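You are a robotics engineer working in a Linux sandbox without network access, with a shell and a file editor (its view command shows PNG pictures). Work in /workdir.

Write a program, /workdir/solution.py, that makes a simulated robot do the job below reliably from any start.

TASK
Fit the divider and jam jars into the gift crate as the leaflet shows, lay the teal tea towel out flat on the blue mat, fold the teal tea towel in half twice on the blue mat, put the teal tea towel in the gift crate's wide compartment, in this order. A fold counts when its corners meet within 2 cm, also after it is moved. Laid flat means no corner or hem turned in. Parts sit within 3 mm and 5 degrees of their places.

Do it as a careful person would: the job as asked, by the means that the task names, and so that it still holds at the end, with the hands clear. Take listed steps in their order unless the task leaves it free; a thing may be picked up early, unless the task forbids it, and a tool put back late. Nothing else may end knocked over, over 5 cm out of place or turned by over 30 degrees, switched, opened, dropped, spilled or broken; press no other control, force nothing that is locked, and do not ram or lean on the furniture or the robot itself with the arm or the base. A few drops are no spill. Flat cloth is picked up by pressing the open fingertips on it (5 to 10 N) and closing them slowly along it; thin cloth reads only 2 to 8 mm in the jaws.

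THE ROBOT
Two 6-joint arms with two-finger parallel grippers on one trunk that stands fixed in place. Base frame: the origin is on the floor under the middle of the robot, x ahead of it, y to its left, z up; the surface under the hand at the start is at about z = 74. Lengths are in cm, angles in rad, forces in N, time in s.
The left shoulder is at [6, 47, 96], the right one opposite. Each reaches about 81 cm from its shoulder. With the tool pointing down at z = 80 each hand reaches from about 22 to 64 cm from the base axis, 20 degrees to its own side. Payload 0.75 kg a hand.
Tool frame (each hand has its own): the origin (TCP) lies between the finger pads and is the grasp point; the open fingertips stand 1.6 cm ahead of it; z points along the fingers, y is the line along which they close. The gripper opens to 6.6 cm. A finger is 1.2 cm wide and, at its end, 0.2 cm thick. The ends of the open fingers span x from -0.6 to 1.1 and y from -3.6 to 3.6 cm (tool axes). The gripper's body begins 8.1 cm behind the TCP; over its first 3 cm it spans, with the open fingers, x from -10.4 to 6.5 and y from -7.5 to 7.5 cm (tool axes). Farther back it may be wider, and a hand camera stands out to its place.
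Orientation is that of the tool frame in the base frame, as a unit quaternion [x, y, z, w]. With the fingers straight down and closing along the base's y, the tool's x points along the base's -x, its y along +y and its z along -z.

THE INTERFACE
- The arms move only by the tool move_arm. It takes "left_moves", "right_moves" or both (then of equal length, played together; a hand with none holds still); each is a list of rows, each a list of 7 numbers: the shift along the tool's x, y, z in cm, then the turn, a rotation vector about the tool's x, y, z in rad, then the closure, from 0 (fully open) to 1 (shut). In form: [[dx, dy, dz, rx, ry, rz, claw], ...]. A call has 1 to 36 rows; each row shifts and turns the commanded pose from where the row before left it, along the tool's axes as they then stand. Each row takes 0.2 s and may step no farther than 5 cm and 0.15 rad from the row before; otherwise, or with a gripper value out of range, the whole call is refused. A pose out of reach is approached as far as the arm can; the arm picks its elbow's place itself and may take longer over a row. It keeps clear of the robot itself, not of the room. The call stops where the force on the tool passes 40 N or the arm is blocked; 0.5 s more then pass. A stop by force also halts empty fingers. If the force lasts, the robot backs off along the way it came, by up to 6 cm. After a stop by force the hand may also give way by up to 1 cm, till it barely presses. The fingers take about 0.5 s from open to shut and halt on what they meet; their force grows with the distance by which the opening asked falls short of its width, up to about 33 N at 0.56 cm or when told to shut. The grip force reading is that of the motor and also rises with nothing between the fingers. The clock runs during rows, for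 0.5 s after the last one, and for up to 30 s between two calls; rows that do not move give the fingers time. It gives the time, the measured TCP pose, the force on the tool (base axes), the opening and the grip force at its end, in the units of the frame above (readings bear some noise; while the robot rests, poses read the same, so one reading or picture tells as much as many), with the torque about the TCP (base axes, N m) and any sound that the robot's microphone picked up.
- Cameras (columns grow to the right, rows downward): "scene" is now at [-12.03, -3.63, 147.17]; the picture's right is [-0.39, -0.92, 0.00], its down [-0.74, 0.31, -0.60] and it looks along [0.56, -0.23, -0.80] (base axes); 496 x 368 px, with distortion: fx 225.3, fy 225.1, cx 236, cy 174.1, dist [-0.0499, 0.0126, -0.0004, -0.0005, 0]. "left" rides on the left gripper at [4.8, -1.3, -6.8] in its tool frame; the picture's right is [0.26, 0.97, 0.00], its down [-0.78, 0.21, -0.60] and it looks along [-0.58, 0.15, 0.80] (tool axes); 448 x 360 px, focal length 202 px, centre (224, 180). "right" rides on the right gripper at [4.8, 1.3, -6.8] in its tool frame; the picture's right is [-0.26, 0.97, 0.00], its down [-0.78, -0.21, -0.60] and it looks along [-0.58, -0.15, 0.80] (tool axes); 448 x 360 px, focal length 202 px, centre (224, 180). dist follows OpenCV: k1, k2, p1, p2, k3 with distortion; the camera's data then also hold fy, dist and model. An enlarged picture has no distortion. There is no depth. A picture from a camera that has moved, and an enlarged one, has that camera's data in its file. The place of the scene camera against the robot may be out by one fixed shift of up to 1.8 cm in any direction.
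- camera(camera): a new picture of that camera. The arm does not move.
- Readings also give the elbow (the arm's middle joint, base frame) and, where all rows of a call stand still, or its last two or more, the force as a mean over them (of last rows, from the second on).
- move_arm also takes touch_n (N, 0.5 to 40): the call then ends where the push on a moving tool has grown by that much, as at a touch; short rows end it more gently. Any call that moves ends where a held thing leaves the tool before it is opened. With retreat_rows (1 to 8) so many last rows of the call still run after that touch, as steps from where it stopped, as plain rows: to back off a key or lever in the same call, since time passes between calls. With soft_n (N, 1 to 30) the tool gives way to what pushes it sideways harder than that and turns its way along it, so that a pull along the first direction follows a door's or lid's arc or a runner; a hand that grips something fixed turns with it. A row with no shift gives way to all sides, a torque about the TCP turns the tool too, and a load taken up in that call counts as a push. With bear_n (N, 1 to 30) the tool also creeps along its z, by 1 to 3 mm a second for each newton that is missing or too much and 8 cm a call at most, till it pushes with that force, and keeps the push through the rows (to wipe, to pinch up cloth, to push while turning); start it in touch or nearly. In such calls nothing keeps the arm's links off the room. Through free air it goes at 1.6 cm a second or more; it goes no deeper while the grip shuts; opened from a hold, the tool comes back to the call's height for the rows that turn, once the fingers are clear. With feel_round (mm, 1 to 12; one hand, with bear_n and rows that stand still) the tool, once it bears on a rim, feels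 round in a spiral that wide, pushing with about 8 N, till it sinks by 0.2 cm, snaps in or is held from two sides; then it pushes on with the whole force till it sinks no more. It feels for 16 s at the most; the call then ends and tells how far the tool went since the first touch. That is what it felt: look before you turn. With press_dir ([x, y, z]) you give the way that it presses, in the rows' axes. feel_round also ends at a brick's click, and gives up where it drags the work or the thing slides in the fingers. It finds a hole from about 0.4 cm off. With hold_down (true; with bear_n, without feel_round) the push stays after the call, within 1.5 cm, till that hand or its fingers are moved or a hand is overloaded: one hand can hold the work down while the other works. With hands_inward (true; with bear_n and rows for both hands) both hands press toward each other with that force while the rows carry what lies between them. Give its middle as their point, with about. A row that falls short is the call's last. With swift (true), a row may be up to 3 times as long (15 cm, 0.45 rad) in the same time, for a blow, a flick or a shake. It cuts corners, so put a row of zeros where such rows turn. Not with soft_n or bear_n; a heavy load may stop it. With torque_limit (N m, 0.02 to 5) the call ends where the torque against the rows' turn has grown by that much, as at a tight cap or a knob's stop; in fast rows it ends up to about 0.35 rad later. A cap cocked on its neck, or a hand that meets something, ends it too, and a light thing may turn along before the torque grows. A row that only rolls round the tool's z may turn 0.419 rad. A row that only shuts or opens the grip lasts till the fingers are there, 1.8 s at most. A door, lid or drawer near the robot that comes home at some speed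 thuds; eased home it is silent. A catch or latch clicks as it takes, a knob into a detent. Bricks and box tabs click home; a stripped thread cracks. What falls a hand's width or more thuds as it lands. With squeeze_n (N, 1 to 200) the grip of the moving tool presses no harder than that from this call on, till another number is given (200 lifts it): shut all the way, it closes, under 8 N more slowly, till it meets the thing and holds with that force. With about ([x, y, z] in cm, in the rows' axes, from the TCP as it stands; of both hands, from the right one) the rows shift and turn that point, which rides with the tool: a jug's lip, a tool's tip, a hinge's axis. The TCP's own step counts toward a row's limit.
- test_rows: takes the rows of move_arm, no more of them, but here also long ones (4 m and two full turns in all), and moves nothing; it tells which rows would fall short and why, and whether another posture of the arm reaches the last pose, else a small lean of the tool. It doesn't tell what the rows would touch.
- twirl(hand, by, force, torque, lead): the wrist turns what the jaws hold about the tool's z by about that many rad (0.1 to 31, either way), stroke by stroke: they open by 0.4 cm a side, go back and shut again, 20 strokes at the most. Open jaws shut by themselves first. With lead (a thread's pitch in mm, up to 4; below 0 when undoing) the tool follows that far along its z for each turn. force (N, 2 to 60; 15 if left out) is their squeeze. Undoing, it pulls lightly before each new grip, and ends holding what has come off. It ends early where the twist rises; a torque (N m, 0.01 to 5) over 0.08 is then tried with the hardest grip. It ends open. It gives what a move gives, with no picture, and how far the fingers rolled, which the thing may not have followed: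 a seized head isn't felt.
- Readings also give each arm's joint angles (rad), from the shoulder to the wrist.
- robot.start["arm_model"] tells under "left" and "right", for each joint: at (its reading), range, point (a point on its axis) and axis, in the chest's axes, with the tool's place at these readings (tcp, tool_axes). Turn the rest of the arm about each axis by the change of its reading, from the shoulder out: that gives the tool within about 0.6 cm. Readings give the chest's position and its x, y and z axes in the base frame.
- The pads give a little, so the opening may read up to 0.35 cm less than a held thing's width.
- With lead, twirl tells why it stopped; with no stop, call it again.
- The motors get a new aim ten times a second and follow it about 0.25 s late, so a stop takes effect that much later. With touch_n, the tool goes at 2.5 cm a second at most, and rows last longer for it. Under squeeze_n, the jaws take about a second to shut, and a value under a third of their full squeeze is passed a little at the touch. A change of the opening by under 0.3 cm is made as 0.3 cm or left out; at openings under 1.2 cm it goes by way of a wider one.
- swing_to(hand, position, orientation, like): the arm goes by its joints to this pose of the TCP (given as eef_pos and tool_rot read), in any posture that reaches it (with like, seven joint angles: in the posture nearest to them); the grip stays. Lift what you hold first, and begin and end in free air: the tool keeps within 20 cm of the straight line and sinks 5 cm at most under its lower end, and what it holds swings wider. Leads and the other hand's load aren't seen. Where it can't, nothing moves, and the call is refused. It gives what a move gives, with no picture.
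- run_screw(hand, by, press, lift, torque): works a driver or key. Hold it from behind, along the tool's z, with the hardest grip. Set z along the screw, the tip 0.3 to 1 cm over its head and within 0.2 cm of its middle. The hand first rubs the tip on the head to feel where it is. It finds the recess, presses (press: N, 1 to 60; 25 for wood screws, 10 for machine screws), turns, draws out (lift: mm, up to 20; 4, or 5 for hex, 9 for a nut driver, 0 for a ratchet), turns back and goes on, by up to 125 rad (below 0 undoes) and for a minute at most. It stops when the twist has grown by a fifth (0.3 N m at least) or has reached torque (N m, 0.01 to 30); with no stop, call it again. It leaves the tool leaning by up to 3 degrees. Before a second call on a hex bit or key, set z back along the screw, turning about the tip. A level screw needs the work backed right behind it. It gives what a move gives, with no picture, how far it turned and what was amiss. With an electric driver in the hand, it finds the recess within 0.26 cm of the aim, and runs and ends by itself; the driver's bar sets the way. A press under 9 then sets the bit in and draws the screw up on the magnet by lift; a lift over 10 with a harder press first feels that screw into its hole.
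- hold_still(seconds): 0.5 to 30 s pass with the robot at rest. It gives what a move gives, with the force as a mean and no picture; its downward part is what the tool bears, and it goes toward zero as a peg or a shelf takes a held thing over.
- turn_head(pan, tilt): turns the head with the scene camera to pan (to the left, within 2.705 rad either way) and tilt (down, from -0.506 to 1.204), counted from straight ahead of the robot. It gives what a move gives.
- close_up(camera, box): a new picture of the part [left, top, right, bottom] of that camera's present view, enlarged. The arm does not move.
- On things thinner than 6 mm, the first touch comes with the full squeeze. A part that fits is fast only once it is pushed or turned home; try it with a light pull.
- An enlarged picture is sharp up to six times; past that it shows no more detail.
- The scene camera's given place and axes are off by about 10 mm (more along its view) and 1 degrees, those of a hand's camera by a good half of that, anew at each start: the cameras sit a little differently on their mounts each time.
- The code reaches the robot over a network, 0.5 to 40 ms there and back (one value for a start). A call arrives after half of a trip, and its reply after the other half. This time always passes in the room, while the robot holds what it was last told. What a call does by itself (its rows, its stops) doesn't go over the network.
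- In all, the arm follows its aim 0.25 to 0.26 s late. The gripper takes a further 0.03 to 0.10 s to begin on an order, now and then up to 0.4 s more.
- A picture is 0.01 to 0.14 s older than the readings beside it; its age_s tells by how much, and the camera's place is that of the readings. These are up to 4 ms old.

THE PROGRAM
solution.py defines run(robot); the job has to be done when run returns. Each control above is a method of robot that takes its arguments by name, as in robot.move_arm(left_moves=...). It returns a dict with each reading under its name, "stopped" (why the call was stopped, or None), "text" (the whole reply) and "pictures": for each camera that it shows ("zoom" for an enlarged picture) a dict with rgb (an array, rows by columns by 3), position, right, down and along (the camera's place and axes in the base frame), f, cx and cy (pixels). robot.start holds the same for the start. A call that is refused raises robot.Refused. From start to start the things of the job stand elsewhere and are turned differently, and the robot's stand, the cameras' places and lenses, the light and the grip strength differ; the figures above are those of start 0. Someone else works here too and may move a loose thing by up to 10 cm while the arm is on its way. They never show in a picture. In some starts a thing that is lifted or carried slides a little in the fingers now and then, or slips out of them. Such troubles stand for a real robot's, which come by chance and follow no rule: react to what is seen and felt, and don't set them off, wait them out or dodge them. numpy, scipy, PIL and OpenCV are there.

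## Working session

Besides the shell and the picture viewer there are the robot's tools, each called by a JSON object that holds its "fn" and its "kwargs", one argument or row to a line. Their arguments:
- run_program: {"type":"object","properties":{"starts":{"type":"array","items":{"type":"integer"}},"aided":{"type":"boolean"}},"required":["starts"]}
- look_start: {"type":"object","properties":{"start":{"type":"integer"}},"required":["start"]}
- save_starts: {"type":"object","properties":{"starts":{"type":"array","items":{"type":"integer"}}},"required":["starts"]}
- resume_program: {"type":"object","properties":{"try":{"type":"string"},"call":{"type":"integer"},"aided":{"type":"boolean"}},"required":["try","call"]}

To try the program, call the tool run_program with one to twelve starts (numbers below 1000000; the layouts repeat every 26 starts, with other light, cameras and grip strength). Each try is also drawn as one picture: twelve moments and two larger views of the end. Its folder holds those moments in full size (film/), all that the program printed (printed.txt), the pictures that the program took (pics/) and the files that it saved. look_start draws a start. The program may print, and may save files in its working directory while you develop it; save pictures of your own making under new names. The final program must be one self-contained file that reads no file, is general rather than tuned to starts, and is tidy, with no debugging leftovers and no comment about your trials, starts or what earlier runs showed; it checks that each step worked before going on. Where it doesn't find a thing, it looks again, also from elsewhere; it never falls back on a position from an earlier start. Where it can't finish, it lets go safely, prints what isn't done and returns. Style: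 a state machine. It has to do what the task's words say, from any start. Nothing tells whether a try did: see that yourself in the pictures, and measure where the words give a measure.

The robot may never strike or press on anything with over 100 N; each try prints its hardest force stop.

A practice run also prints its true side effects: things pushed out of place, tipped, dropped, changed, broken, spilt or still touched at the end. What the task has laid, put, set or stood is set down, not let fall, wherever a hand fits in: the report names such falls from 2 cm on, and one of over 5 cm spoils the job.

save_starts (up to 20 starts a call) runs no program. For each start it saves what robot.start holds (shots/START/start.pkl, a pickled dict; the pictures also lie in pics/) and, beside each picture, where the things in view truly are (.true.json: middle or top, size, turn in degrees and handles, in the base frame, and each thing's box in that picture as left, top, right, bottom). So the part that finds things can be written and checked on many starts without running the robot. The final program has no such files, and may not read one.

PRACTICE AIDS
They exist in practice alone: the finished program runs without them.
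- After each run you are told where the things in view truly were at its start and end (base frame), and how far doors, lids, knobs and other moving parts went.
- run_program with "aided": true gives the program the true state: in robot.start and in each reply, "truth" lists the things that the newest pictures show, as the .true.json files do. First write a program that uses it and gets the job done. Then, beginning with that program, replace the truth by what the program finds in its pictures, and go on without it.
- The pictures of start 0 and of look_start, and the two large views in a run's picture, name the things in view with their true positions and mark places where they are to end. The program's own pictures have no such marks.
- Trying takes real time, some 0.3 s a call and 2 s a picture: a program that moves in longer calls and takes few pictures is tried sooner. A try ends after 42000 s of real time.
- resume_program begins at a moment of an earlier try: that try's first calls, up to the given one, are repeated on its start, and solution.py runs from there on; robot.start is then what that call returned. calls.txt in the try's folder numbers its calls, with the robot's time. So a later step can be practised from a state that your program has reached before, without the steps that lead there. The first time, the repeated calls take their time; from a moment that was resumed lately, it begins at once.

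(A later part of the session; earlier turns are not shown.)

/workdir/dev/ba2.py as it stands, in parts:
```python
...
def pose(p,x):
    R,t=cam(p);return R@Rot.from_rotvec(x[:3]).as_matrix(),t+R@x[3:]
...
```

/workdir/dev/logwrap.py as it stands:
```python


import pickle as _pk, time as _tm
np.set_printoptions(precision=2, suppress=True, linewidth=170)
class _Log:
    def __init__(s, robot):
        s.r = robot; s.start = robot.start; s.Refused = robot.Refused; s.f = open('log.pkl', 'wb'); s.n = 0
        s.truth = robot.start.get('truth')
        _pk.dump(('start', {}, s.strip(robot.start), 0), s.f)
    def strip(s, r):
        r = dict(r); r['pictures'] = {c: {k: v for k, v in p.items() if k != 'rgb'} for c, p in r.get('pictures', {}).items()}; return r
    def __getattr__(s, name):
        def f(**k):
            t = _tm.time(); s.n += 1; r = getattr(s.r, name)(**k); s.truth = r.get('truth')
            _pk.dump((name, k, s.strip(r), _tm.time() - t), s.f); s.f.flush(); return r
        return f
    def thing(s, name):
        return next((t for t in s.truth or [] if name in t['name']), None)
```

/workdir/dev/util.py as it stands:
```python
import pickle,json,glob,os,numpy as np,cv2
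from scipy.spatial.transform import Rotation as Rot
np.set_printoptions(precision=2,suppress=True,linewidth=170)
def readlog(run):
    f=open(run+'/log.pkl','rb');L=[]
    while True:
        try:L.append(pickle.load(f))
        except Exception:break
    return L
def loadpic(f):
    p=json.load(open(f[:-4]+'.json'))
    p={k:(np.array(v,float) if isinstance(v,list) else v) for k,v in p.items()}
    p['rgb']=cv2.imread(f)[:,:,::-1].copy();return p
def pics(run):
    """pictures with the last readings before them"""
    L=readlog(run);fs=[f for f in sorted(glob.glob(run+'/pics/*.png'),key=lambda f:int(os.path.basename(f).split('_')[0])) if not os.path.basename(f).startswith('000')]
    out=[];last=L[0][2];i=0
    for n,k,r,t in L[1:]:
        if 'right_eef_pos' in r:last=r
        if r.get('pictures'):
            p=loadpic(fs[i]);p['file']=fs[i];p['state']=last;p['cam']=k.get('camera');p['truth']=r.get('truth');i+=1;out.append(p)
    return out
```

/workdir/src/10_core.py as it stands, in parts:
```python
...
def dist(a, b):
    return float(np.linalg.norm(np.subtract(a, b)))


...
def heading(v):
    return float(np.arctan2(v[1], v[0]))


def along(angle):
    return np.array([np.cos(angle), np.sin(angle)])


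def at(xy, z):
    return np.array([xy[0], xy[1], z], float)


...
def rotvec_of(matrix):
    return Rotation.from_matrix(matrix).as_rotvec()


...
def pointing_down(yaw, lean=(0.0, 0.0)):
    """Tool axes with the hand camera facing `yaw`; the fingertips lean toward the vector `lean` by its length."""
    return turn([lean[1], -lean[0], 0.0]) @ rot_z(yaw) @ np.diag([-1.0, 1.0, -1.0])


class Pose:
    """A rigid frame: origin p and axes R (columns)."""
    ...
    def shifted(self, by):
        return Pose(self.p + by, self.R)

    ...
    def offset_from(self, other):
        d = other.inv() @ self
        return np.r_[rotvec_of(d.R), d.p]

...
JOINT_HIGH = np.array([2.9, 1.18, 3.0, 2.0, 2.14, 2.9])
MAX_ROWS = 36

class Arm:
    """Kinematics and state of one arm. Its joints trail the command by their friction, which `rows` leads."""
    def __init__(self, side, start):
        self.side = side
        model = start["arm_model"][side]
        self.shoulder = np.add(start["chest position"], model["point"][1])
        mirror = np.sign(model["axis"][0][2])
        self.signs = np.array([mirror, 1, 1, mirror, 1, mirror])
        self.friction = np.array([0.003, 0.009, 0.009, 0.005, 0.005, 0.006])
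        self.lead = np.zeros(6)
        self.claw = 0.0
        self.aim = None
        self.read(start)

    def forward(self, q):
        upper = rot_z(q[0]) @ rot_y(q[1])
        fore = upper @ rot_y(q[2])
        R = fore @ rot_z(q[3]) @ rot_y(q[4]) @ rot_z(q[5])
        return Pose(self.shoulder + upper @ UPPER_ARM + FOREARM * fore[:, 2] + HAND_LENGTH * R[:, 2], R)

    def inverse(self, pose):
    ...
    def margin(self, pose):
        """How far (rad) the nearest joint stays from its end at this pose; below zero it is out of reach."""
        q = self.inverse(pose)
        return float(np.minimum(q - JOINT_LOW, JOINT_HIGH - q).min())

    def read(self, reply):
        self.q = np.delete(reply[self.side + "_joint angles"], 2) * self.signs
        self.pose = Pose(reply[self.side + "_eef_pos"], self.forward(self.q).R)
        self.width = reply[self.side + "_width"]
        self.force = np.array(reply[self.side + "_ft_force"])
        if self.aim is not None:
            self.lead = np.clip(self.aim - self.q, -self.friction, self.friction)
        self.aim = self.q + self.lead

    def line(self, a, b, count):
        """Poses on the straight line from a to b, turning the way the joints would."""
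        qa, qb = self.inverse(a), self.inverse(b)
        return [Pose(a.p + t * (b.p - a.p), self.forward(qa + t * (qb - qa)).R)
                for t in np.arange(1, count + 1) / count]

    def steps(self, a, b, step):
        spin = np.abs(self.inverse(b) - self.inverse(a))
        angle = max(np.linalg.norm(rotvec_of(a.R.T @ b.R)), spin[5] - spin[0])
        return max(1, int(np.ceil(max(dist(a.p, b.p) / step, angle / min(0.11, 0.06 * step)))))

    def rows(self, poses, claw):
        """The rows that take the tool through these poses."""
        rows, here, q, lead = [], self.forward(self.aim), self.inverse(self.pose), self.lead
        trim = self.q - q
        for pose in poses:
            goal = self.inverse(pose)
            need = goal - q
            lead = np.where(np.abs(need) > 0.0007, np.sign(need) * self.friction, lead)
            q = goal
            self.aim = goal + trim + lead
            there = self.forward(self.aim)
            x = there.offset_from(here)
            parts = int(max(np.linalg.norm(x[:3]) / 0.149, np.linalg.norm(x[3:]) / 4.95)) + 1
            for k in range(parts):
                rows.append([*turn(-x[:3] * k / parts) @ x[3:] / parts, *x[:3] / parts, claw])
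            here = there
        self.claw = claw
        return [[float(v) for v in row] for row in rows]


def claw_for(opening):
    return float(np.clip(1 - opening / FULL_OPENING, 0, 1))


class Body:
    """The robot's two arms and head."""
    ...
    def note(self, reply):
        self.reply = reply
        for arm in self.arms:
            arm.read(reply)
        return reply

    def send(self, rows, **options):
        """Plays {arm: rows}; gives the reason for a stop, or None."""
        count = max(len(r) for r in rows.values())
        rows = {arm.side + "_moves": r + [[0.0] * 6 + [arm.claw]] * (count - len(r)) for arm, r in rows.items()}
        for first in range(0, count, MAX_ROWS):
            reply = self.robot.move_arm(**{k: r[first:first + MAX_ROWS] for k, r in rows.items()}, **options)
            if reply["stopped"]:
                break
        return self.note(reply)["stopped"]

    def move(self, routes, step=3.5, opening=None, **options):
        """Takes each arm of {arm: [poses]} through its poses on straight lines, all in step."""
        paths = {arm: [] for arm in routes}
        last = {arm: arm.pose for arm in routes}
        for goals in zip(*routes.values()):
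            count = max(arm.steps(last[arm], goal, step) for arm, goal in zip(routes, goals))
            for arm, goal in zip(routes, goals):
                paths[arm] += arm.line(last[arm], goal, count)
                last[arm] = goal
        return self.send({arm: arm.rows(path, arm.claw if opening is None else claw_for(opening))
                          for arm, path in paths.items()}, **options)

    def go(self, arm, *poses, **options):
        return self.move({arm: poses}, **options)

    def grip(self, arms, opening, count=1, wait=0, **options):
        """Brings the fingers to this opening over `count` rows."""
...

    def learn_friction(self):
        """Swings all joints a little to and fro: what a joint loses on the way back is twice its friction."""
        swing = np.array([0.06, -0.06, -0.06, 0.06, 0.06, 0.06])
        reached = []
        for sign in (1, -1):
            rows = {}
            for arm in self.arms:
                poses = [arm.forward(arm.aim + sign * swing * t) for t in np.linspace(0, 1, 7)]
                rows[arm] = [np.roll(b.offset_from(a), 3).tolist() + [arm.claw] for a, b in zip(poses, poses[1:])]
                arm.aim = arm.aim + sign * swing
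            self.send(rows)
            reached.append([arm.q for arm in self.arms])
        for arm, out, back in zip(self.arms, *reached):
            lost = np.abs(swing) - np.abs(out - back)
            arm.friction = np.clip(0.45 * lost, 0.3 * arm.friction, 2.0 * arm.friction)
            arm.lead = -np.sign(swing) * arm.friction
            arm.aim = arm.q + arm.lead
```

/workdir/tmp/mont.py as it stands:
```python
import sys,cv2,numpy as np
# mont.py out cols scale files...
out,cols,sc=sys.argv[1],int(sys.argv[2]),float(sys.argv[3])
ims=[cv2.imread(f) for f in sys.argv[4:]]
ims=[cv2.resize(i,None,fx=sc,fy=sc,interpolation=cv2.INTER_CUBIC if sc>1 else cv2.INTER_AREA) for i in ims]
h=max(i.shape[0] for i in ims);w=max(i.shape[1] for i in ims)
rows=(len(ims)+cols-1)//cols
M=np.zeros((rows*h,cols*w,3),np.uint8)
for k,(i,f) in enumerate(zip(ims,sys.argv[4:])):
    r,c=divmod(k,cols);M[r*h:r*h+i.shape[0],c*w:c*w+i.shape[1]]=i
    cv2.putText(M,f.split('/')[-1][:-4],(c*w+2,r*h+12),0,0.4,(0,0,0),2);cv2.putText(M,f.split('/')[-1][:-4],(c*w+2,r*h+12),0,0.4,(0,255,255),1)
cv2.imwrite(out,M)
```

{"fn": "run_program", "kwargs": {
  "starts": [0],
  "aided": true
}}

```text
start 0: the program ran to its end; ended at 42 s after 37 calls; force stops 0; side effects: jc towel is still touched; picture: runs/006_start0/film.png
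truly, at the start (base frame, cm): crate divider middle [51.5, -46.5, 77.0], turned 170.0 degrees; strawberry jam jar middle [39.1, -49.0, 78.0], turned 170.0 degrees; quince jam jar middle [44.8, -54.3, 78.0], turned 170.0 degrees; gooseberry jam jar middle [40.6, -40.1, 78.0], turned 170.0 degrees; rhubarb jam jar middle [47.7, -37.0, 78.0], turned 170.0 degrees; blackberry jam jar middle [46.2, -45.6, 78.0], turned 170.0 degrees; teal tea towel middle [45.3, 19.8, 75.5], its own corners [[56.1, 5.2, 74.1], [66.2, 19.0, 74.1], [25.9, 18.1, 74.1], [34.6, 8.8, 74.1]], 37% lying open; blue mat top [45.0, -7.0, 74.0], turned -90.0 degrees; gift crate's wide compartment top [45.5, -45.5, 74.6], turned 170.0 degrees; gift crate middle [49.0, -46.1, 76.1], turned 170.0 degrees
truly, at the end (base frame, cm): crate divider middle [51.5, -46.5, 77.0], turned 170.0 degrees; strawberry jam jar middle [39.1, -49.0, 78.0], turned 170.0 degrees; quince jam jar middle [44.8, -54.3, 78.0], turned 170.0 degrees; gooseberry jam jar middle [40.6, -40.1, 78.0], turned 170.0 degrees; rhubarb jam jar middle [47.7, -37.0, 78.0], turned 170.0 degrees; blackberry jam jar middle [46.2, -45.6, 78.0], turned 170.0 degrees; teal tea towel middle [39.2, 17.0, 86.6], its own corners [[44.4, 15.0, 112.7], [43.9, 11.3, 80.5], [26.4, 19.2, 74.1], [32.8, 4.8, 74.4]], 19% lying open; blue mat top [45.0, -7.0, 74.0], turned -90.0 degrees; gift crate's wide compartment top [45.5, -45.5, 74.6], turned 170.0 degrees; gift crate middle [49.0, -46.1, 76.1], turned 170.0 degrees
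[4.95 9.9  9.   1.5  7.2  5.4 ] [ 0.9  12.6   7.65  4.05  1.8   4.95]
5  w 6.59 6.59 {'centre': [45.3, 19.8, 75.5], 'top_z': 79.4, 'own_corners': [[56.1, 5.2, 74.1], [66.2, 19.0, 74.1], [25.9, 18.1, 74.1], [34.6, 8.8, 74.1]], 'lies_open': 0.37}
[54.91  7.23 75.75] [ 0.18 -0.15 -0.97]
[35.2  10.21 75.73] [ 0.13  0.26 -0.96]
err [-0.12 -0.08 -0.37]
err [-0.08  0.29 -0.79]
bear [0.13 0.12 0.15] None _joint angles: [0.265, -0.293, 0.0, 2.066, 0.003, 1.347, 0.274]
right_elbow: [3.22, -47.8, 126.39]
left joints allow a turn about the tool's z of: [2.967, -2.967]
chest position: [-0.01, 0.02, 96.0]
chest axes: [[1.0, 0.0, 0.0002], [0.0, 1.0, 0.0], [-0.0002, 0.0, 1.0]]
head pan, tilt: [0.098, 0.901]
shut [0.61 0.18 0.21] None 0.18
17 lifted w 0.18 6.59 {'centre': [45.2, 19.7, 75.5], 'top_z': 79.3, 'own_corners': [[55.4, 7.2, 74.8], [66.2, 19.0, 74.1], [25.9, 18.1, 74.1], [34.6, 8.8, 74.1]], 'lies_open': 0.36}
err [0.58 0.01 2.3 ]
err [ 0.01  0.13 -0.03]
bear [0.47 1.11 0.39] None 1.162, 0.0, 0.66, 0.003, 0.99, -0.005]
right_elbow: [19.61, -20.41, 102.52]
right joints allow a turn about the tool's z of: [2.967, -2.967]
chest position: [-0.0, 0.01, 96.0]
chest axes: [[1.0, 0.0, 0.0001], [0.0, 1.0, 0.0001], [-0.0001, -0.0001, 1.0]]
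head pan, tilt: [0.098, 0.901]
stops so far: 1
shut [0.38 1.64 0.39] None 0.0
29 lifted w 0.18 0.0 {'centre': [45.3, 19.7, 75.5], 'top_z': 79.4, 'own_corners': [[55.6, 7.5, 74.8], [66.2, 19.0, 74.1], [25.9, 18.1, 74.1], [35.1, 8.9, 74.1]], 'lies_open': 0.36}
31 None w 0.18 0.0 {'centre': [44.3, 19.4, 77.0], 'top_z': 91.0, 'own_corners': [[50.4, 11.6, 90.2], [64.9, 17.4, 74.1], [25.9, 18.1, 74.1], [35.1, 8.9, 74.1]], 'lies_open': 0.34}
   F [-0.2 -0.1 -7.5] [11.9 17.   1.1]
33 None w 0.18 0.0 {'centre': [39.0, 14.4, 84.9], 'top_z': 110.3, 'own_corners': [[44.3, 9.7, 110.3], [46.3, 5.9, 78.2], [26.3, 19.2, 74.1], [28.2, 6.2, 74.1]], 'lies_open': 0.21}
   F [ 0.4 -0.9 -7.5] [-19.6 -13.1 -14.8]
35 None w 0.18 0.0 {'centre': [38.8, 15.5, 87.2], 'top_z': 113.5, 'own_corners': [[44.5, 12.8, 113.5], [45.2, 11.2, 81.2], [26.3, 19.2, 74.1], [31.1, 4.4, 74.5]], 'lies_open': 0.18}
   F [ -9.2   7.8 -11.6] [ 5.   3.5 -2.5]
37 None w 0.18 0.0 {'centre': [39.2, 17.0, 86.6], 'top_z': 112.9, 'own_corners': [[44.3, 15.0, 112.7], [43.7, 11.2, 80.6], [26.4, 19.2, 74.1], [32.8, 4.8, 74.4]], 'lies_open': 0.19}
   F [-11.7   8.9 -10.6] [20.5 11.5 15. ]
```

```bash
cd /workdir; P=runs/006_start0/pics; ls $P | grep png | tr '\n' ' '; python3 tmp/mont.py tmp/m.png 5 0.65 $(ls $P/*.png | grep -v '/000'); cat > dev/showlog.py <<'E'
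import sys
from util import *
L=readlog(sys.argv[1]);a,b=int(sys.argv[2]),int(sys.argv[3])
for i,(n,k,r,t) in enumerate(L):
    if not a<=i<=b: continue
    if n=='move_arm':
        s=''
        for side in('left','right'):
            if side+'_moves' in k: s+=f"{side[0]} n={len(k[side+'_moves'])} {r[side+'_eef_pos']} w={r[side+'_width']} F={r[side+'_ft_force']} "
        ex=[(x,y) for x,y in r.items() if x not in L[0][2] and x!='truth' and 'allow' not in x and 'mean' not in x and 'so far' not in x]
        print(i,r['time_s'],s,{x:y for x,y in k.items() if 'moves' not in x} or '',r['stopped'] or '',ex or '')
    else: print(i,n,k)
E
python3 dev/showlog.py runs/006_start0 6 28 | grep -v camera
```

```text
000_left.png 000_right.png 000_scene.png 006_zoom.png 008_left.png 011_left.png 014_left.png 017_left.png 019_left.png 020_zoom.png 023_right.png 025_right.png 029_right.png 031_right.png 033_right.png 034_zoom.png 037_zoom.png 039_zoom.png 041_zoom.png 043_zoom.png 6 11.0 l n=13 [54.76, 7.51, 85.23] w=2.99 F=[-19.9, 16.3, -0.4]    
8 12.6 l n=5 [54.79, 7.15, 78.38] w=2.99 F=[4.2, -2.5, 4.6]    
10 13.5 l n=2 [54.83, 7.52, 75.96] w=2.99 F=[2.7, -2.4, 4.5]    
11 15.6 l n=8 [55.04, 7.35, 75.9] w=2.99 F=[-16.4, 13.1, 11.4]  {'bear_n': 6}  
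13 19.0 l n=12 [55.52, 7.41, 75.96] w=0.18 F=[-3.0, 3.0, 10.8]  {'bear_n': 6}  
15 20.3 l n=4 [54.61, 8.0, 76.19] w=0.18 F=[0.6, -0.4, -7.9]    
18 24.1 r n=15 [35.17, 8.24, 84.17] w=2.99 F=[14.9, 27.3, -1.5]   stopped in row 15 (left hand): the arm was blocked; the commanded pose is now the measured one [('the left forearm leant on something, up to 10 N', ''), ('stopped in row 15 (left hand)', 'the arm was blocked; the commanded pose is now the measured one')]
20 25.5 r n=4 [35.78, 10.22, 81.03] w=2.99 F=[-12.2, -24.5, 2.7]    
22 27.1 r n=5 [35.21, 10.34, 76.7] w=2.99 F=[-11.9, -25.5, 4.4]    
23 29.2 r n=8 [35.67, 11.32, 76.12] w=2.99 F=[-12.0, -25.9, 9.1]  {'bear_n': 6}  
25 32.5 r n=12 [35.58, 11.85, 76.12] w=0.0 F=[3.1, 9.2, 10.9]  {'bear_n': 6}  
27 33.9 r n=4 [35.1, 10.83, 76.41] w=0.0 F=[0.8, 1.2, -6.3]    
```

View /workdir/tmp/m.png

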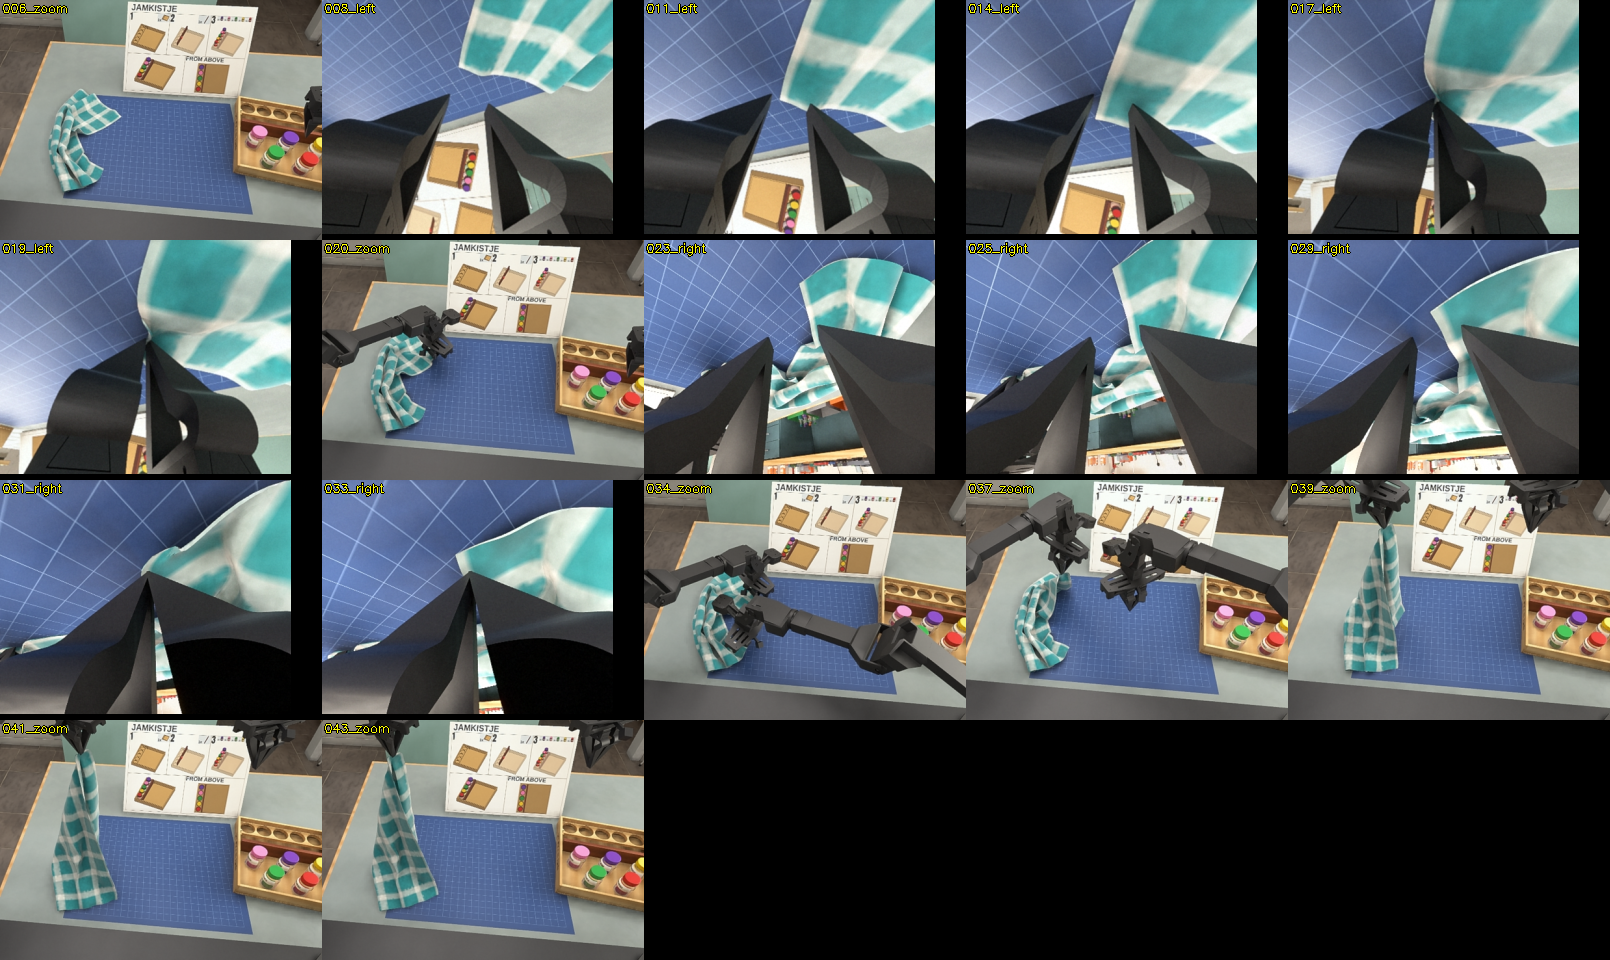

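```bash
cd /workdir; cat > dev/e3.py <<'E'
def run(robot):
    robot=_Log(robot); b=Body(robot); L,R=b.arms
    rng=np.random.default_rng(int(robot.start['right_eef_pos'][0]*100))
    cmd={a:a.pose for a in b.arms}; data=[]
    def raw(goals,step):
        n=max(a.steps(cmd[a],g,step) for a,g in goals.items()); rows={}
        for a,g in goals.items():
            ps=[cmd[a]]+a.line(cmd[a],g,n); rows[a]=[np.roll(y.offset_from(x),3).tolist()+[0.] for x,y in zip(ps,ps[1:])]; cmd[a]=g
        s=b.send(rows)
        if s or 'reach' in b.reply['text']: print(s,b.reply['text'][-400:])
        data.append([(a.inverse(cmd[a]),a.q,a.force,b.reply[a.side+'_torque'],step) for a in b.arms])
    raw({L:Pose([32,40,100],pointing_down(0)),R:Pose([32,-40,100],pointing_down(0))},3)
    for i in range(14):
        g={}
        for a,s in((L,1),(R,-1)):
            while 1:
                P=Pose([rng.uniform(30,62),s*rng.uniform(32,55),rng.uniform(88,100)],pointing_down(rng.uniform(-1.5,1.5),rng.normal(0,.1,2)))
                if a.margin(P)>.1: g[a]=P;break
        raw(g,3.5)
        for k in range(3):
            raw({a:a.forward(a.inverse(cmd[a])+rng.choice([-1,1],6)*rng.uniform(.03,.04,6)*[1,.8,.8,1,1,1]) for a in b.arms},[2,.7,.3][k])
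    _pk.dump(data,open('data.pkl','wb'))
E
cat src/10_core.py dev/logwrap.py dev/e3.py > solution.py
```

```text
(no output)
```

{"fn": "run_program", "kwargs": {
  "starts": [1,2]
}}

```text
start 1: the program ran to its end; ended at 122 s after 57 calls; force stops 0; side effects: none; picture: runs/007_start1/film.png
truly, at the start (base frame, cm): crate divider middle [37.8, -46.5, 77.0], turned -14.0 degrees; strawberry jam jar middle [50.3, -44.9, 78.0], turned -14.0 degrees; quince jam jar middle [45.0, -39.2, 78.0], turned -14.0 degrees; gooseberry jam jar middle [48.2, -53.7, 78.0], turned -14.0 degrees; rhubarb jam jar middle [40.8, -56.3, 78.0], turned -14.0 degrees; blackberry jam jar middle [42.9, -47.8, 78.0], turned -14.0 degrees; teal tea towel middle [44.0, 20.8, 75.5], its own corners [[54.7, 6.0, 74.1], [65.0, 19.7, 74.1], [24.6, 19.6, 74.1], [32.3, 9.9, 74.1]], 37% lying open; blue mat top [45.0, -7.0, 74.0], turned -90.0 degrees; gift crate's wide compartment top [43.7, -47.9, 74.6], turned -14.0 degrees; gift crate middle [40.2, -47.1, 76.1], turned -14.0 degrees
truly, at the end (base frame, cm): crate divider middle [37.8, -46.5, 77.0], turned -14.0 degrees; strawberry jam jar middle [50.3, -44.9, 78.0], turned -14.0 degrees; quince jam jar middle [45.0, -39.2, 78.0], turned -14.0 degrees; gooseberry jam jar middle [48.2, -53.7, 78.0], turned -14.0 degrees; rhubarb jam jar middle [40.8, -56.3, 78.0], turned -14.0 degrees; blackberry jam jar middle [42.9, -47.8, 78.0], turned -14.0 degrees; teal tea towel middle [44.0, 20.8, 75.5], its own corners [[54.7, 6.0, 74.1], [65.0, 19.7, 74.1], [24.6, 19.6, 74.1], [32.3, 9.9, 74.1]], 37% lying open; blue mat top [45.0, -7.0, 74.0], turned -90.0 degrees; gift crate's wide compartment top [43.7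, -47.9, 74.6], turned -14.0 degrees; gift crate middle [40.2, -47.1, 76.1], turned -14.0 degrees

start 2: the program ran to its end; ended at 109 s after 57 calls; force stops 0; side effects: none; picture: runs/007_start2/film.png
truly, at the start (base frame, cm): crate divider middle [50.6, -40.5, 77.0], turned -5.0 degrees; strawberry jam jar middle [62.7, -37.0, 78.0], turned -5.0 degrees; quince jam jar middle [56.6, -32.2, 78.0], turned -5.0 degrees; gooseberry jam jar middle [62.0, -45.9, 78.0], turned -5.0 degrees; rhubarb jam jar middle [55.2, -49.7, 78.0], turned -5.0 degrees; blackberry jam jar middle [55.9, -40.9, 78.0], turned -5.0 degrees; teal tea towel middle [47.5, 28.4, 75.5], its own corners [[52.0, 10.7, 74.1], [66.6, 19.8, 74.1], [28.9, 34.3, 74.1], [33.5, 22.2, 74.1]], 37% lying open; blue mat top [45.0, 3.0, 74.0], turned -90.0 degrees; gift crate's wide compartment top [56.7, -41.0, 74.6], turned -5.0 degrees; gift crate middle [53.1, -40.7, 76.1], turned -5.0 degrees
truly, at the end (base frame, cm): crate divider middle [50.6, -40.5, 77.0], turned -5.0 degrees; strawberry jam jar middle [62.7, -37.0, 78.0], turned -5.0 degrees; quince jam jar middle [56.6, -32.2, 78.0], turned -5.0 degrees; gooseberry jam jar middle [62.0, -45.9, 78.0], turned -5.0 degrees; rhubarb jam jar middle [55.2, -49.7, 78.0], turned -5.0 degrees; blackberry jam jar middle [55.9, -40.9, 78.0], turned -5.0 degrees; teal tea towel middle [47.5, 28.4, 75.5], its own corners [[52.0, 10.7, 74.1], [66.6, 19.8, 74.1], [28.9, 34.3, 74.1], [33.5, 22.2, 74.1]], 37% lying open; blue mat top [45.0, 3.0, 74.0], turned -90.0 degrees; gift crate's wide compartment top [56.7, -41.0, 74.6], turned -5.0 degrees; gift crate middle [53.1, -40.7, 76.1], turned -5.0 degrees
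```

```bash
cd /workdir; cat > dev/fr.py <<'E'
import sys;sys.path.insert(0,'src')
from util import *
exec(open('src/10_core.py').read())
for run in sorted(glob.glob('runs/*/data.pkl'))[-2:]:
    D=pickle.load(open(run,'rb'));st=readlog(os.path.dirname(run))[0][2]
    for k,side in enumerate(('left','right')):
        a=Arm(side,st);qc=np.array([d[k][0] for d in D]);q=np.array([d[k][1] for d in D]);step=np.array([d[k][4] for d in D])[1:]
        tau=[]
        for d in D:
            P=a.forward(d[k][1]);J=np.array([np.r_[(a.forward(d[k][1]+1e-5*e).p-P.p)/100,rotvec_of(a.forward(d[k][1]+1e-5*e).R@P.R.T)]/1e-5 for e in np.eye(6)])
            tau.append(J@np.r_[d[k][2],d[k][3]])
        tau=np.array(tau)[1:];e=(qc-q)[1:]*1000;s=np.sign(np.diff(qc,axis=0));print(run,side)
        for j in range(6):
            m=abs(np.diff(qc,axis=0)[:,j])>.02;o=f' j{j}'
            for name,mm in(('fast',m&(step>1)),('slow',m&(step<1))):
                o+=f' {name} +{e[mm&(s[:,j]>0),j].mean():5.1f}±{e[mm&(s[:,j]>0),j].std():.1f} -{e[mm&(s[:,j]<0),j].mean():5.1f}±{e[mm&(s[:,j]<0),j].std():.1f}'
            c=np.polyfit(tau[:,j],e[:,j],1);print(o,'mrad/Nm',c.round(1),'res',(e[:,j]-np.polyval(c,tau[:,j])).std().round(1))
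E
python3 dev/fr.py
```

```text
runs/007_start1/data.pkl left
 j0 fast + -7.0±4.4 --12.3±4.7 slow + -6.2±2.9 --11.4±4.2 mrad/Nm [-3.4 -9.3] res 4.5
 j1 fast +  7.9±6.4 --24.9±8.4 slow +  6.2±5.9 --23.9±5.9 mrad/Nm [-0.3 -6.3] res 16.9
 j2 fast +  1.9±4.8 --18.0±8.4 slow + -1.2±3.8 --15.4±3.8 mrad/Nm [-2.  -7.7] res 6.0
 j3 fast + 26.4±3.7 - 19.4±2.9 slow + 26.6±2.7 - 19.3±4.3 mrad/Nm [-8.  22.9] res 4.8
 j4 fast +  7.6±4.5 - -2.8±3.5 slow +  9.7±2.8 - -1.5±3.8 mrad/Nm [0.1 2.3] res 6.5
 j5 fast + -8.4±7.3 --17.4±5.0 slow +-11.4±4.5 --15.9±5.7 mrad/Nm [-47.8 -13.4] res 6.5
runs/007_start1/data.pkl right
 j0 fast +  3.1±2.2 - -3.6±3.5 slow +  2.2±1.8 - -4.3±2.8 mrad/Nm [-7.5 -1.1] res 3.6
 j1 fast +  9.0±4.9 --19.7±4.8 slow +  7.3±3.1 --24.7±9.7 mrad/Nm [-5.7 -5.6] res 15.0
 j2 fast +  7.5±3.3 - -5.4±4.8 slow +  7.3±3.3 - -3.5±7.5 mrad/Nm [-1.9  1.2] res 5.4
 j3 fast + -1.0±3.2 - -4.6±5.6 slow +  1.2±4.9 - -3.5±4.4 mrad/Nm [-7. -2.] res 5.1
 j4 fast +  1.4±3.8 - -6.6±6.1 slow +  0.9±5.2 - -6.9±3.0 mrad/Nm [-0.4 -3.1] res 6.1
 j5 fast +  8.4±4.4 - -5.3±4.8 slow +  3.7±4.4 - -2.3±3.1 mrad/Nm [-64.3   1.3] res 6.2
runs/007_start2/data.pkl left
 j0 fast + -4.2±3.3 - -8.9±2.6 slow + -2.5±2.4 - -8.2±2.9 mrad/Nm [-3.5 -6.3] res 3.7
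 j1 fast +  9.7±6.4 --20.4±6.7 slow +  7.5±4.7 --20.5±5.6 mrad/Nm [-1.7 -3.2] res 15.1
 j2 fast +  3.4±3.6 --18.0±8.4 slow + -0.9±7.0 --12.5±4.3 mrad/Nm [-2.  -6.7] res 7.3
 j3 fast + 25.4±3.4 - 17.3±3.3 slow + 23.6±3.1 - 17.7±3.8 mrad/Nm [-10.  21.] res 4.5
 j4 fast +  5.4±6.0 -  0.1±3.1 slow +  6.3±3.5 - -1.3±4.8 mrad/Nm [-0.5  2.5] res 5.4
 j5 fast + -7.5±5.0 --14.5±6.0 slow + -7.3±5.4 --12.0±3.7 mrad/Nm [-30.8  -9.8] res 5.5
runs/007_start2/data.pkl right
 j0 fast +  8.3±3.3 -  2.8±2.7 slow +  6.1±2.4 -  1.3±3.1 mrad/Nm [-4.3  4.5] res 3.6
 j1 fast +  6.8±5.7 --19.0±11.1 slow +  5.5±5.2 --22.0±6.9 mrad/Nm [-0.8 -8.6] res 15.4
 j2 fast + 13.1±5.4 - -5.9±7.3 slow + 11.1±3.7 - -6.5±3.4 mrad/Nm [-2.1  3.2] res 6.4
 j3 fast + -8.4±3.4 --13.8±5.0 slow + -5.2±4.9 --14.1±5.7 mrad/Nm [ -8.7 -10.9] res 5.7
 j4 fast +  1.1±6.6 - -8.1±5.4 slow +  1.0±3.6 - -6.1±2.8 mrad/Nm [ 0.4 -3.5] res 6.2
 j5 fast + 12.7±4.4 -  2.9±4.6 slow +  8.5±4.9 -  1.5±4.4 mrad/Nm [-29.9   5.9] res 6.2
```

```bash
cd /workdir; python3 - <<'E'
s=open('dev/e3.py').read()
s=s.replace("    for i in range(14):","""    for a in b.arms:
        b.note(robot.swing_to(hand=a.side,position=cmd[a].p.tolist(),orientation=Rotation.from_matrix(cmd[a].R).as_quat().tolist())); print(a.pose.offset_from(cmd[a]),b.reply['time_s'])
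    for i in range(14):""")
open('dev/e3.py','w').write(s)
s=open('dev/fr.py').read()
s=s.replace("c=np.polyfit(tau[:,j],e[:,j],1);print(o,'mrad/Nm',c.round(1),'res',(e[:,j]-np.polyval(c,tau[:,j])).std().round(1))",
"""r=np.array([np.hypot(*(a.forward(x).p-a.shoulder)[:2]) for x in q])[1:]-40;A=np.stack([1+0*r,s[:,j],r/10,r/10*s[:,j]],1)[m];c=np.linalg.lstsq(A,e[m,j],rcond=None)[0];print(o,c.round(1),(A@c-e[m,j]).std().round(1))""")
open('dev/fr.py','w').write(s)
E
cat src/10_core.py dev/logwrap.py dev/e3.py > solution.py
```

```text
(no output)
```

{"fn": "run_program", "kwargs": {
  "starts": [1]
}}

```text
start 1: the program ran to its end; ended at 124 s after 59 calls; force stops 0; side effects: none; picture: runs/008_start1/film.png
truly, at the start (base frame, cm): crate divider middle [37.8, -46.5, 77.0], turned -14.0 degrees; strawberry jam jar middle [50.3, -44.9, 78.0], turned -14.0 degrees; quince jam jar middle [45.0, -39.2, 78.0], turned -14.0 degrees; gooseberry jam jar middle [48.2, -53.7, 78.0], turned -14.0 degrees; rhubarb jam jar middle [40.8, -56.3, 78.0], turned -14.0 degrees; blackberry jam jar middle [42.9, -47.8, 78.0], turned -14.0 degrees; teal tea towel middle [44.0, 20.8, 75.5], its own corners [[54.7, 6.0, 74.1], [65.0, 19.7, 74.1], [24.6, 19.6, 74.1], [32.3, 9.9, 74.1]], 37% lying open; blue mat top [45.0, -7.0, 74.0], turned -90.0 degrees; gift crate's wide compartment top [43.7, -47.9, 74.6], turned -14.0 degrees; gift crate middle [40.2, -47.1, 76.1], turned -14.0 degrees
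truly, at the end (base frame, cm): crate divider middle [37.8, -46.5, 77.0], turned -14.0 degrees; strawberry jam jar middle [50.3, -44.9, 78.0], turned -14.0 degrees; quince jam jar middle [45.0, -39.2, 78.0], turned -14.0 degrees; gooseberry jam jar middle [48.2, -53.7, 78.0], turned -14.0 degrees; rhubarb jam jar middle [40.8, -56.3, 78.0], turned -14.0 degrees; blackberry jam jar middle [42.9, -47.8, 78.0], turned -14.0 degrees; teal tea towel middle [44.0, 20.8, 75.5], its own corners [[54.7, 6.0, 74.1], [65.0, 19.7, 74.1], [24.6, 19.6, 74.1], [32.3, 9.9, 74.1]], 37% lying open; blue mat top [45.0, -7.0, 74.0], turned -90.0 degrees; gift crate's wide compartment top [43.7, -47.9, 74.6], turned -14.0 degrees; gift crate middle [40.2, -47.1, 76.1], turned -14.0 degrees
[-0.    0.01 -0.   -0.18 -0.02  0.4 ] 4.2
[ 0.    0.01 -0.    0.01 -0.01  0.28] 5.0
```

```bash
cd /workdir; sed -i 's/\[-2:\]/[-1:]/' dev/fr.py; python3 dev/fr.py
```

```text
runs/008_start1/data.pkl left
 j0 fast +  4.6±3.2 - -2.1±2.4 slow +  4.4±2.9 - -1.2±3.2 [ 2.3  3.1 -2.3 -0.5] 2.3
 j1 fast + -6.2±5.7 --36.5±7.2 slow + -7.0±4.5 --38.0±7.4 [-21.   15.1  -2.3   0.7] 5.9
 j2 fast +  5.2±5.6 --13.4±8.2 slow +  2.3±4.0 - -9.4±4.7 [-3.8  7.7 -1.  -0.7] 6.2
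 j3 fast +  1.3±2.9 - -3.7±3.8 slow +  1.4±2.9 - -4.6±2.5 [-1.8  2.7  0.8 -0. ] 3.0
 j4 fast +  3.9±5.0 - -5.0±3.6 slow +  6.0±3.5 - -7.5±3.2 [-0.5  5.4 -0.2  0.4] 3.9
 j5 fast +  5.0±3.7 - -2.2±4.6 slow +  3.8±4.9 - -1.6±4.3 [ 2.3  3.3 -2.6 -0.4] 3.8
runs/008_start1/data.pkl right
 j0 fast +  2.6±2.1 - -4.0±3.2 slow +  2.6±2.0 - -2.7±2.7 [-0.4  2.8 -0.4 -0.5] 2.6
 j1 fast + -2.9±4.0 --30.1±5.0 slow + -3.4±3.0 --34.8±8.1 [-20.1  16.   -4.4   2.4] 4.1
 j2 fast +  0.3±4.2 --13.5±2.7 slow +  0.5±3.2 --11.0±3.9 [-5.8  5.9  0.4 -0.9] 3.6
 j3 fast +  3.0±2.2 - -2.4±2.7 slow +  1.9±2.6 - -2.5±1.9 [ 0.3  2.4  0.6 -0.2] 2.3
 j4 fast +  6.8±1.2 - -2.4±5.5 slow +  5.2±2.9 - -2.4±4.2 [ 1.8  3.7 -0.1 -0.9] 4.0
 j5 fast +  7.2±4.3 - -3.8±4.4 slow +  5.0±3.2 - -0.2±3.5 [ 1.4  3.8 -1.2 -0.4] 4.1
```

```bash
cd /workdir; python3 - <<'E'
s=open('src/10_core.py').read()
s=s.replace("""        self.friction = np.array([0.003, 0.009, 0.009, 0.005, 0.005, 0.006])
        self.lead = np.zeros(6)
        self.claw = 0.0
        self.aim = None
        self.read(start)
""","""        self.claw = 0.0
        self.read(start)
        self.aim = self.q.copy()
        self.sag = JOINT_SAG.copy()
        self.lead = np.zeros(6)
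""")
s=s.replace("MAX_ROWS = 36","""JOINT_FRICTION = np.array([0.0025, 0.014, 0.0065, 0.0025, 0.0035, 0.0035])
JOINT_SAG = np.array([0.0, -0.020, -0.005, 0.0, 0.0, 0.0])
MAX_ROWS = 36""")
s=s.replace("""        if self.aim is not None:
            self.lead = np.clip(self.aim - self.q, -self.friction, self.friction)
        self.aim = self.q + self.lead
""","""
    def learn_sag(self):
        \"\"\"After a move through free air: whatever the joints trail beyond their friction is sag.\"\"\"
        self.sag = self.aim - self.q - self.lead
""")
s=s.replace("""self.inverse(self.pose), self.lead
        trim = self.q - q
""","""self.inverse(self.pose), self.lead
        trim = self.q - q + self.sag
""")
s=s.replace("""            lead = np.where(np.abs(need) > 0.0007, np.sign(need) * self.friction, lead)
            q = goal
            self.aim = goal + trim + lead
""","""            self.lead = np.where(np.abs(need) > 0.0007, np.sign(need) * JOINT_FRICTION, self.lead)
            q = goal
            self.aim = goal + trim + self.lead
""").replace("rows, here, q, lead = [], self.forward(self.aim), self.inverse(self.pose), self.lead","rows, here, q = [], self.forward(self.aim), self.inverse(self.pose)")
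s=s.replace("""        return self.note(reply)["stopped"]
""","""        self.note(reply)
        if reply["stopped"]:
            for arm in self.arms:
                arm.aim = arm.q.copy()
        return reply["stopped"]
""")
s=s.replace("def move(self, routes, step=3.5, opening=None, **options):","def move(self, routes, step=3.5, opening=None, free=True, **options):")
s=s.replace("""        return self.send({arm: arm.rows(path, arm.claw if opening is None else claw_for(opening))
                          for arm, path in paths.items()}, **options)
""","""        stopped = self.send({arm: arm.rows(path, arm.claw if opening is None else claw_for(opening))
                             for arm, path in paths.items()}, **options)
        if free and not stopped:
            for arm in routes:
                arm.learn_sag()
        return stopped
""")
i=s.index("    def learn_friction")
s=s[:i]+'''    def zero(self, arm):
        """Commands the present pose outright, so that the command is known again."""
        pose = arm.pose
        self.note(self.robot.swing_to(hand=arm.side, position=pose.p.tolist(),
                                      orientation=Rotation.from_matrix(pose.R).as_quat().tolist()))
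        arm.aim, arm.sag = arm.inverse(pose), JOINT_SAG.copy()
        arm.lead = np.clip(arm.aim - arm.q - arm.sag, -JOINT_FRICTION, JOINT_FRICTION)
'''
open('src/10_core.py','w').write(s)
E
cat > dev/e4.py <<'E'
def run(robot):
    robot=_Log(robot); b=Body(robot); L,R=b.arms
    b.move({L:[Pose([32,40,100],pointing_down(0))],R:[Pose([32,-40,100],pointing_down(0))]})
    for a in b.arms: b.zero(a)
    data=[]
    for a,xy in((R,[32,-20]),(R,[55,-12]),(L,[45,-3]),(L,[30,38])):
        yaw=heading(np.subtract(xy,a.shoulder[:2])); Rm=pointing_down(yaw,along(yaw)*(.25 if dist(xy,a.shoulder[:2])>55 else 0))
        P=Pose(at(xy,74)-1.6*Rm[:,2],Rm)
        b.go(a,P.shifted([0,0,20]),P.shifted([0,0,4]),opening=3);e=[a.pose.p-P.p-[0,0,4]]
        for k in range(4): b.go(a,P.shifted([0,0,3.5-.5*k]));e.append(a.pose.p-P.p-[0,0,3.5-.5*k])
        for k in range(3): b.go(a,P.shifted([.1,.1,2]));e.append(a.pose.p-P.p-[.1,.1,2])
        print(*e)
        if xy[0] in(32,45):
            for o in(6.6,3,0):
                b.grip([a],o,wait=2);robot.close_up(camera=a.side,box=[124,80,324,240])
            b.grip([a],3,wait=2)
        for k in range(9):
            b.go(a,P.shifted([0,0,1-.5*k]),free=False); b.grip([a],3,count=4)
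            data.append((a.side,a.aim-a.sag-a.lead,a.q,np.array(b.reply[a.side+'_mean force']),b.reply[a.side+'_torque']))
            print(1-.5*k,a.pose.p-P.p,data[-1][3],(data[-1][1]-a.q)*1000)
            if k>3 and data[-1][3][2]>22: break
        b.go(a,P.shifted([0,0,20]))
        b.go(a,Pose([32,a.shoulder[1]*.85,100],pointing_down(0)))
    _pk.dump(data,open('data.pkl','wb'))
E
cat src/10_core.py dev/logwrap.py dev/e4.py > solution.py; python3 - <<'E'
import sys;sys.path.insert(0,'dev')
from util import *
p=loadpic('shots/7/pics/000_scene.png')
g=p['rgb'].astype(int)
for u in (150,200,330):
    col=g[:,u].sum(1);v=[v for v in range(180,240) if col[v-2]-col[v+1]>60][-1]
    x=cv2.undistortPoints(np.array([[[u,v]]],float),np.array([[p['f'],0,p['cx']],[0,p['fy'],p['cy']],[0,0,1]]),p['dist'])[0,0]
    d=p['along']+x[0]*p['right']+x[1]*p['down']
    print(v,[p['position']+d*(z-p['position'][2])/d[2] for z in(83.3,74)])
E
```

```text
205 [array([19.17, 21.45, 83.3 ]), array([23.76, 24.65, 74.  ])]
210 [array([17.28,  8.07, 83.3 ]), array([21.59,  9.31, 74.  ])]
204 [array([ 17.72, -26.49,  83.3 ]), array([ 22.1 , -30.35,  74.  ])]
```

{"fn": "run_program", "kwargs": {
  "starts": [0]
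}}

```text
start 0: the program ran to its end; ended at 123 s after 111 calls; force stops 7, the hardest at 60 N; side effects: none; picture: runs/009_start0/film.png
truly, at the start (base frame, cm): crate divider middle [51.5, -46.5, 77.0], turned 170.0 degrees; strawberry jam jar middle [39.1, -49.0, 78.0], turned 170.0 degrees; quince jam jar middle [44.8, -54.3, 78.0], turned 170.0 degrees; gooseberry jam jar middle [40.6, -40.1, 78.0], turned 170.0 degrees; rhubarb jam jar middle [47.7, -37.0, 78.0], turned 170.0 degrees; blackberry jam jar middle [46.2, -45.6, 78.0], turned 170.0 degrees; teal tea towel middle [45.3, 19.8, 75.5], its own corners [[56.1, 5.2, 74.1], [66.2, 19.0, 74.1], [25.9, 18.1, 74.1], [34.6, 8.8, 74.1]], 37% lying open; blue mat top [45.0, -7.0, 74.0], turned -90.0 degrees; gift crate's wide compartment top [45.5, -45.5, 74.6], turned 170.0 degrees; gift crate middle [49.0, -46.1, 76.1], turned 170.0 degrees
truly, at the end (base frame, cm): crate divider middle [51.5, -46.5, 77.0], turned 170.0 degrees; strawberry jam jar middle [39.1, -49.0, 78.0], turned 170.0 degrees; quince jam jar middle [44.8, -54.3, 78.0], turned 170.0 degrees; gooseberry jam jar middle [40.6, -40.1, 78.0], turned 170.0 degrees; rhubarb jam jar middle [47.7, -37.0, 78.0], turned 170.0 degrees; blackberry jam jar middle [46.2, -45.6, 78.0], turned 170.0 degrees; teal tea towel middle [45.3, 19.8, 75.5], its own corners [[56.1, 5.2, 74.1], [66.2, 19.0, 74.1], [25.9, 18.1, 74.1], [34.6, 8.8, 74.1]], 37% lying open; blue mat top [45.0, -7.0, 74.0], turned -90.0 degrees; gift crate's wide compartment top [45.5, -45.5, 74.6], turned 170.0 degrees; gift crate middle [49.0, -46.1, 76.1], turned 170.0 degrees
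-0.23 16.41] [ -2.9   13.85   1.43   4.99 -13.7   -5.98]
-1.0 [0.04 0.04 0.02] [-12.44 -13.14  29.64] [ -1.96  28.06  -1.2    5.   -24.26  -0.04]
[-0.15 -0.25 -0.83] [ 0.01 -0.15 -0.35] [ 0.02 -0.09  0.05] [-0.09  0.04  0.15] [0.06 0.12 0.04] [ 0.04 -0.04  0.03] [-0.1  -0.05 -0.12] [-0.06  0.   -0.07]
1.0 [ 0.15 -0.01  1.12] [0.05 0.39 4.28] [ 0.39  2.5  -2.63  2.89  7.72 -4.62]
0.5 [0.15 0.15 0.61] [-18.46 -13.35   3.49] [-0.08 -3.17  8.51  1.72 -1.75 -2.01]
0.0 [0.17 0.14 0.35] [7.56 5.9  7.25] [-1.08 -0.33 10.4   3.05 -5.48 -3.19]
-0.5 [0.21 0.16 0.34] [-1.15 -0.09 12.84] [ -1.    10.66   8.99   3.02 -11.05  -7.08]
-1.0 [0.22 0.16 0.33] [-9.61 -6.07 18.35] [ -0.87  21.12   5.1    2.98 -17.63  -8.94]
-1.5 [0.27 0.18 0.31] [-5.11 -2.64 24.63] [ -0.76  30.54   4.08   4.95 -23.03 -13.81]
[-0.11  0.11 -0.17] [ 0.16 -0.04 -0.04] [-0.12  0.12 -0.3 ] [-0.01 -0.05  0.28] [ 0.2  -0.11  0.3 ] [-0.15  0.14 -0.48] [-0.07  0.2  -0.36] [ 0.12 -0.2   0.25]
1.0 [-0.09 -0.08  1.3 ] [-1.23  1.86  4.5 ] [-0.13  6.63 -2.46  8.83 -2.58 -6.37]
0.5 [ 0.02 -0.22  0.9 ] [-6.85  8.14  3.94] [ 0.45  4.9   0.41  2.98 -0.72  5.12]
0.0 [-0.04 -0.07  0.34] [ 11.93 -15.68   8.14] [ 1.13  4.82  3.66  2.75 -4.89 -4.07]
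-0.5 [ 0.05 -0.14  0.35] [-16.39  19.92   8.56] [-0.64 11.11  2.98  8.99 -9.5  -2.95]
-1.0 [ 0.06 -0.18  0.35] [-4.04  7.4  13.89] [ -0.78  21.49   2.71   3.32 -17.62  -6.22]
-1.5 [ 0.08 -0.2   0.34] [-5.81  9.48 19.09] [  0.17  31.13   0.27   3.04 -23.8   -5.16]
-2.0 [ 0.23 -0.39  0.35] [-13.39  19.41  23.87] [ 2.32 16.17  8.28  3.29  3.77  4.12]
[ 0.11 -0.5   0.02] [-0.05 -0.03 -0.17] [ 0.05 -0.07  0.04] [0.06 0.08 0.08] [-0.28  0.03 -0.09] [ 0.24 -0.03 -0.02] [ 0.04 -0.12  0.04] [-0.03  0.06 -0.01]
1.0 [ 0.01 -0.05  1.03] [ 3.37 -0.16  6.32] [ 2.   -0.5  -0.85 -7.01  1.95  9.65]
0.5 [-0.04  0.03  0.42] [ 2.86 -2.16  5.26] [ 4.   -2.72 -1.2  -4.99  2.51 11.62]
0.0 [-0.04 -0.05  0.05] [-4.86  2.18 11.85] [ -1.97   0.79   2.14  12.02  -7.34 -16.35]
-0.5 [-0.05 -0.04  0.06] [-3.63  0.91  2.52] [ -1.36 -17.8    0.46 -43.51  -9.38  32.72]
-1.0 [-0.06 -0.05  0.07] [-1.86 -0.51  3.65] [ -1.36 -17.8   13.46 -43.51  -9.38  32.72]
-1.5 [-0.04 -0.07  0.07] [-2.47 -0.13  5.1 ] [ -6.36 -17.8   13.46 -38.51  -9.38  25.72]
-2.0 [-0.03 -0.06  0.07] [-2.11 -0.34  5.11] [ -6.36 -17.8   13.46 -36.51  -9.38  25.72]
-2.5 [-0.03 -0.06  0.07] [-2.25 -0.15  5.16] [ -6.36 -17.8   13.46 -38.51  -9.38  25.72]
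-3.0 [ 0.   -0.09  0.05] [-3.46 -0.4   0.67] [-11.36 -17.8   13.46 -24.51 -10.38  25.72]
```

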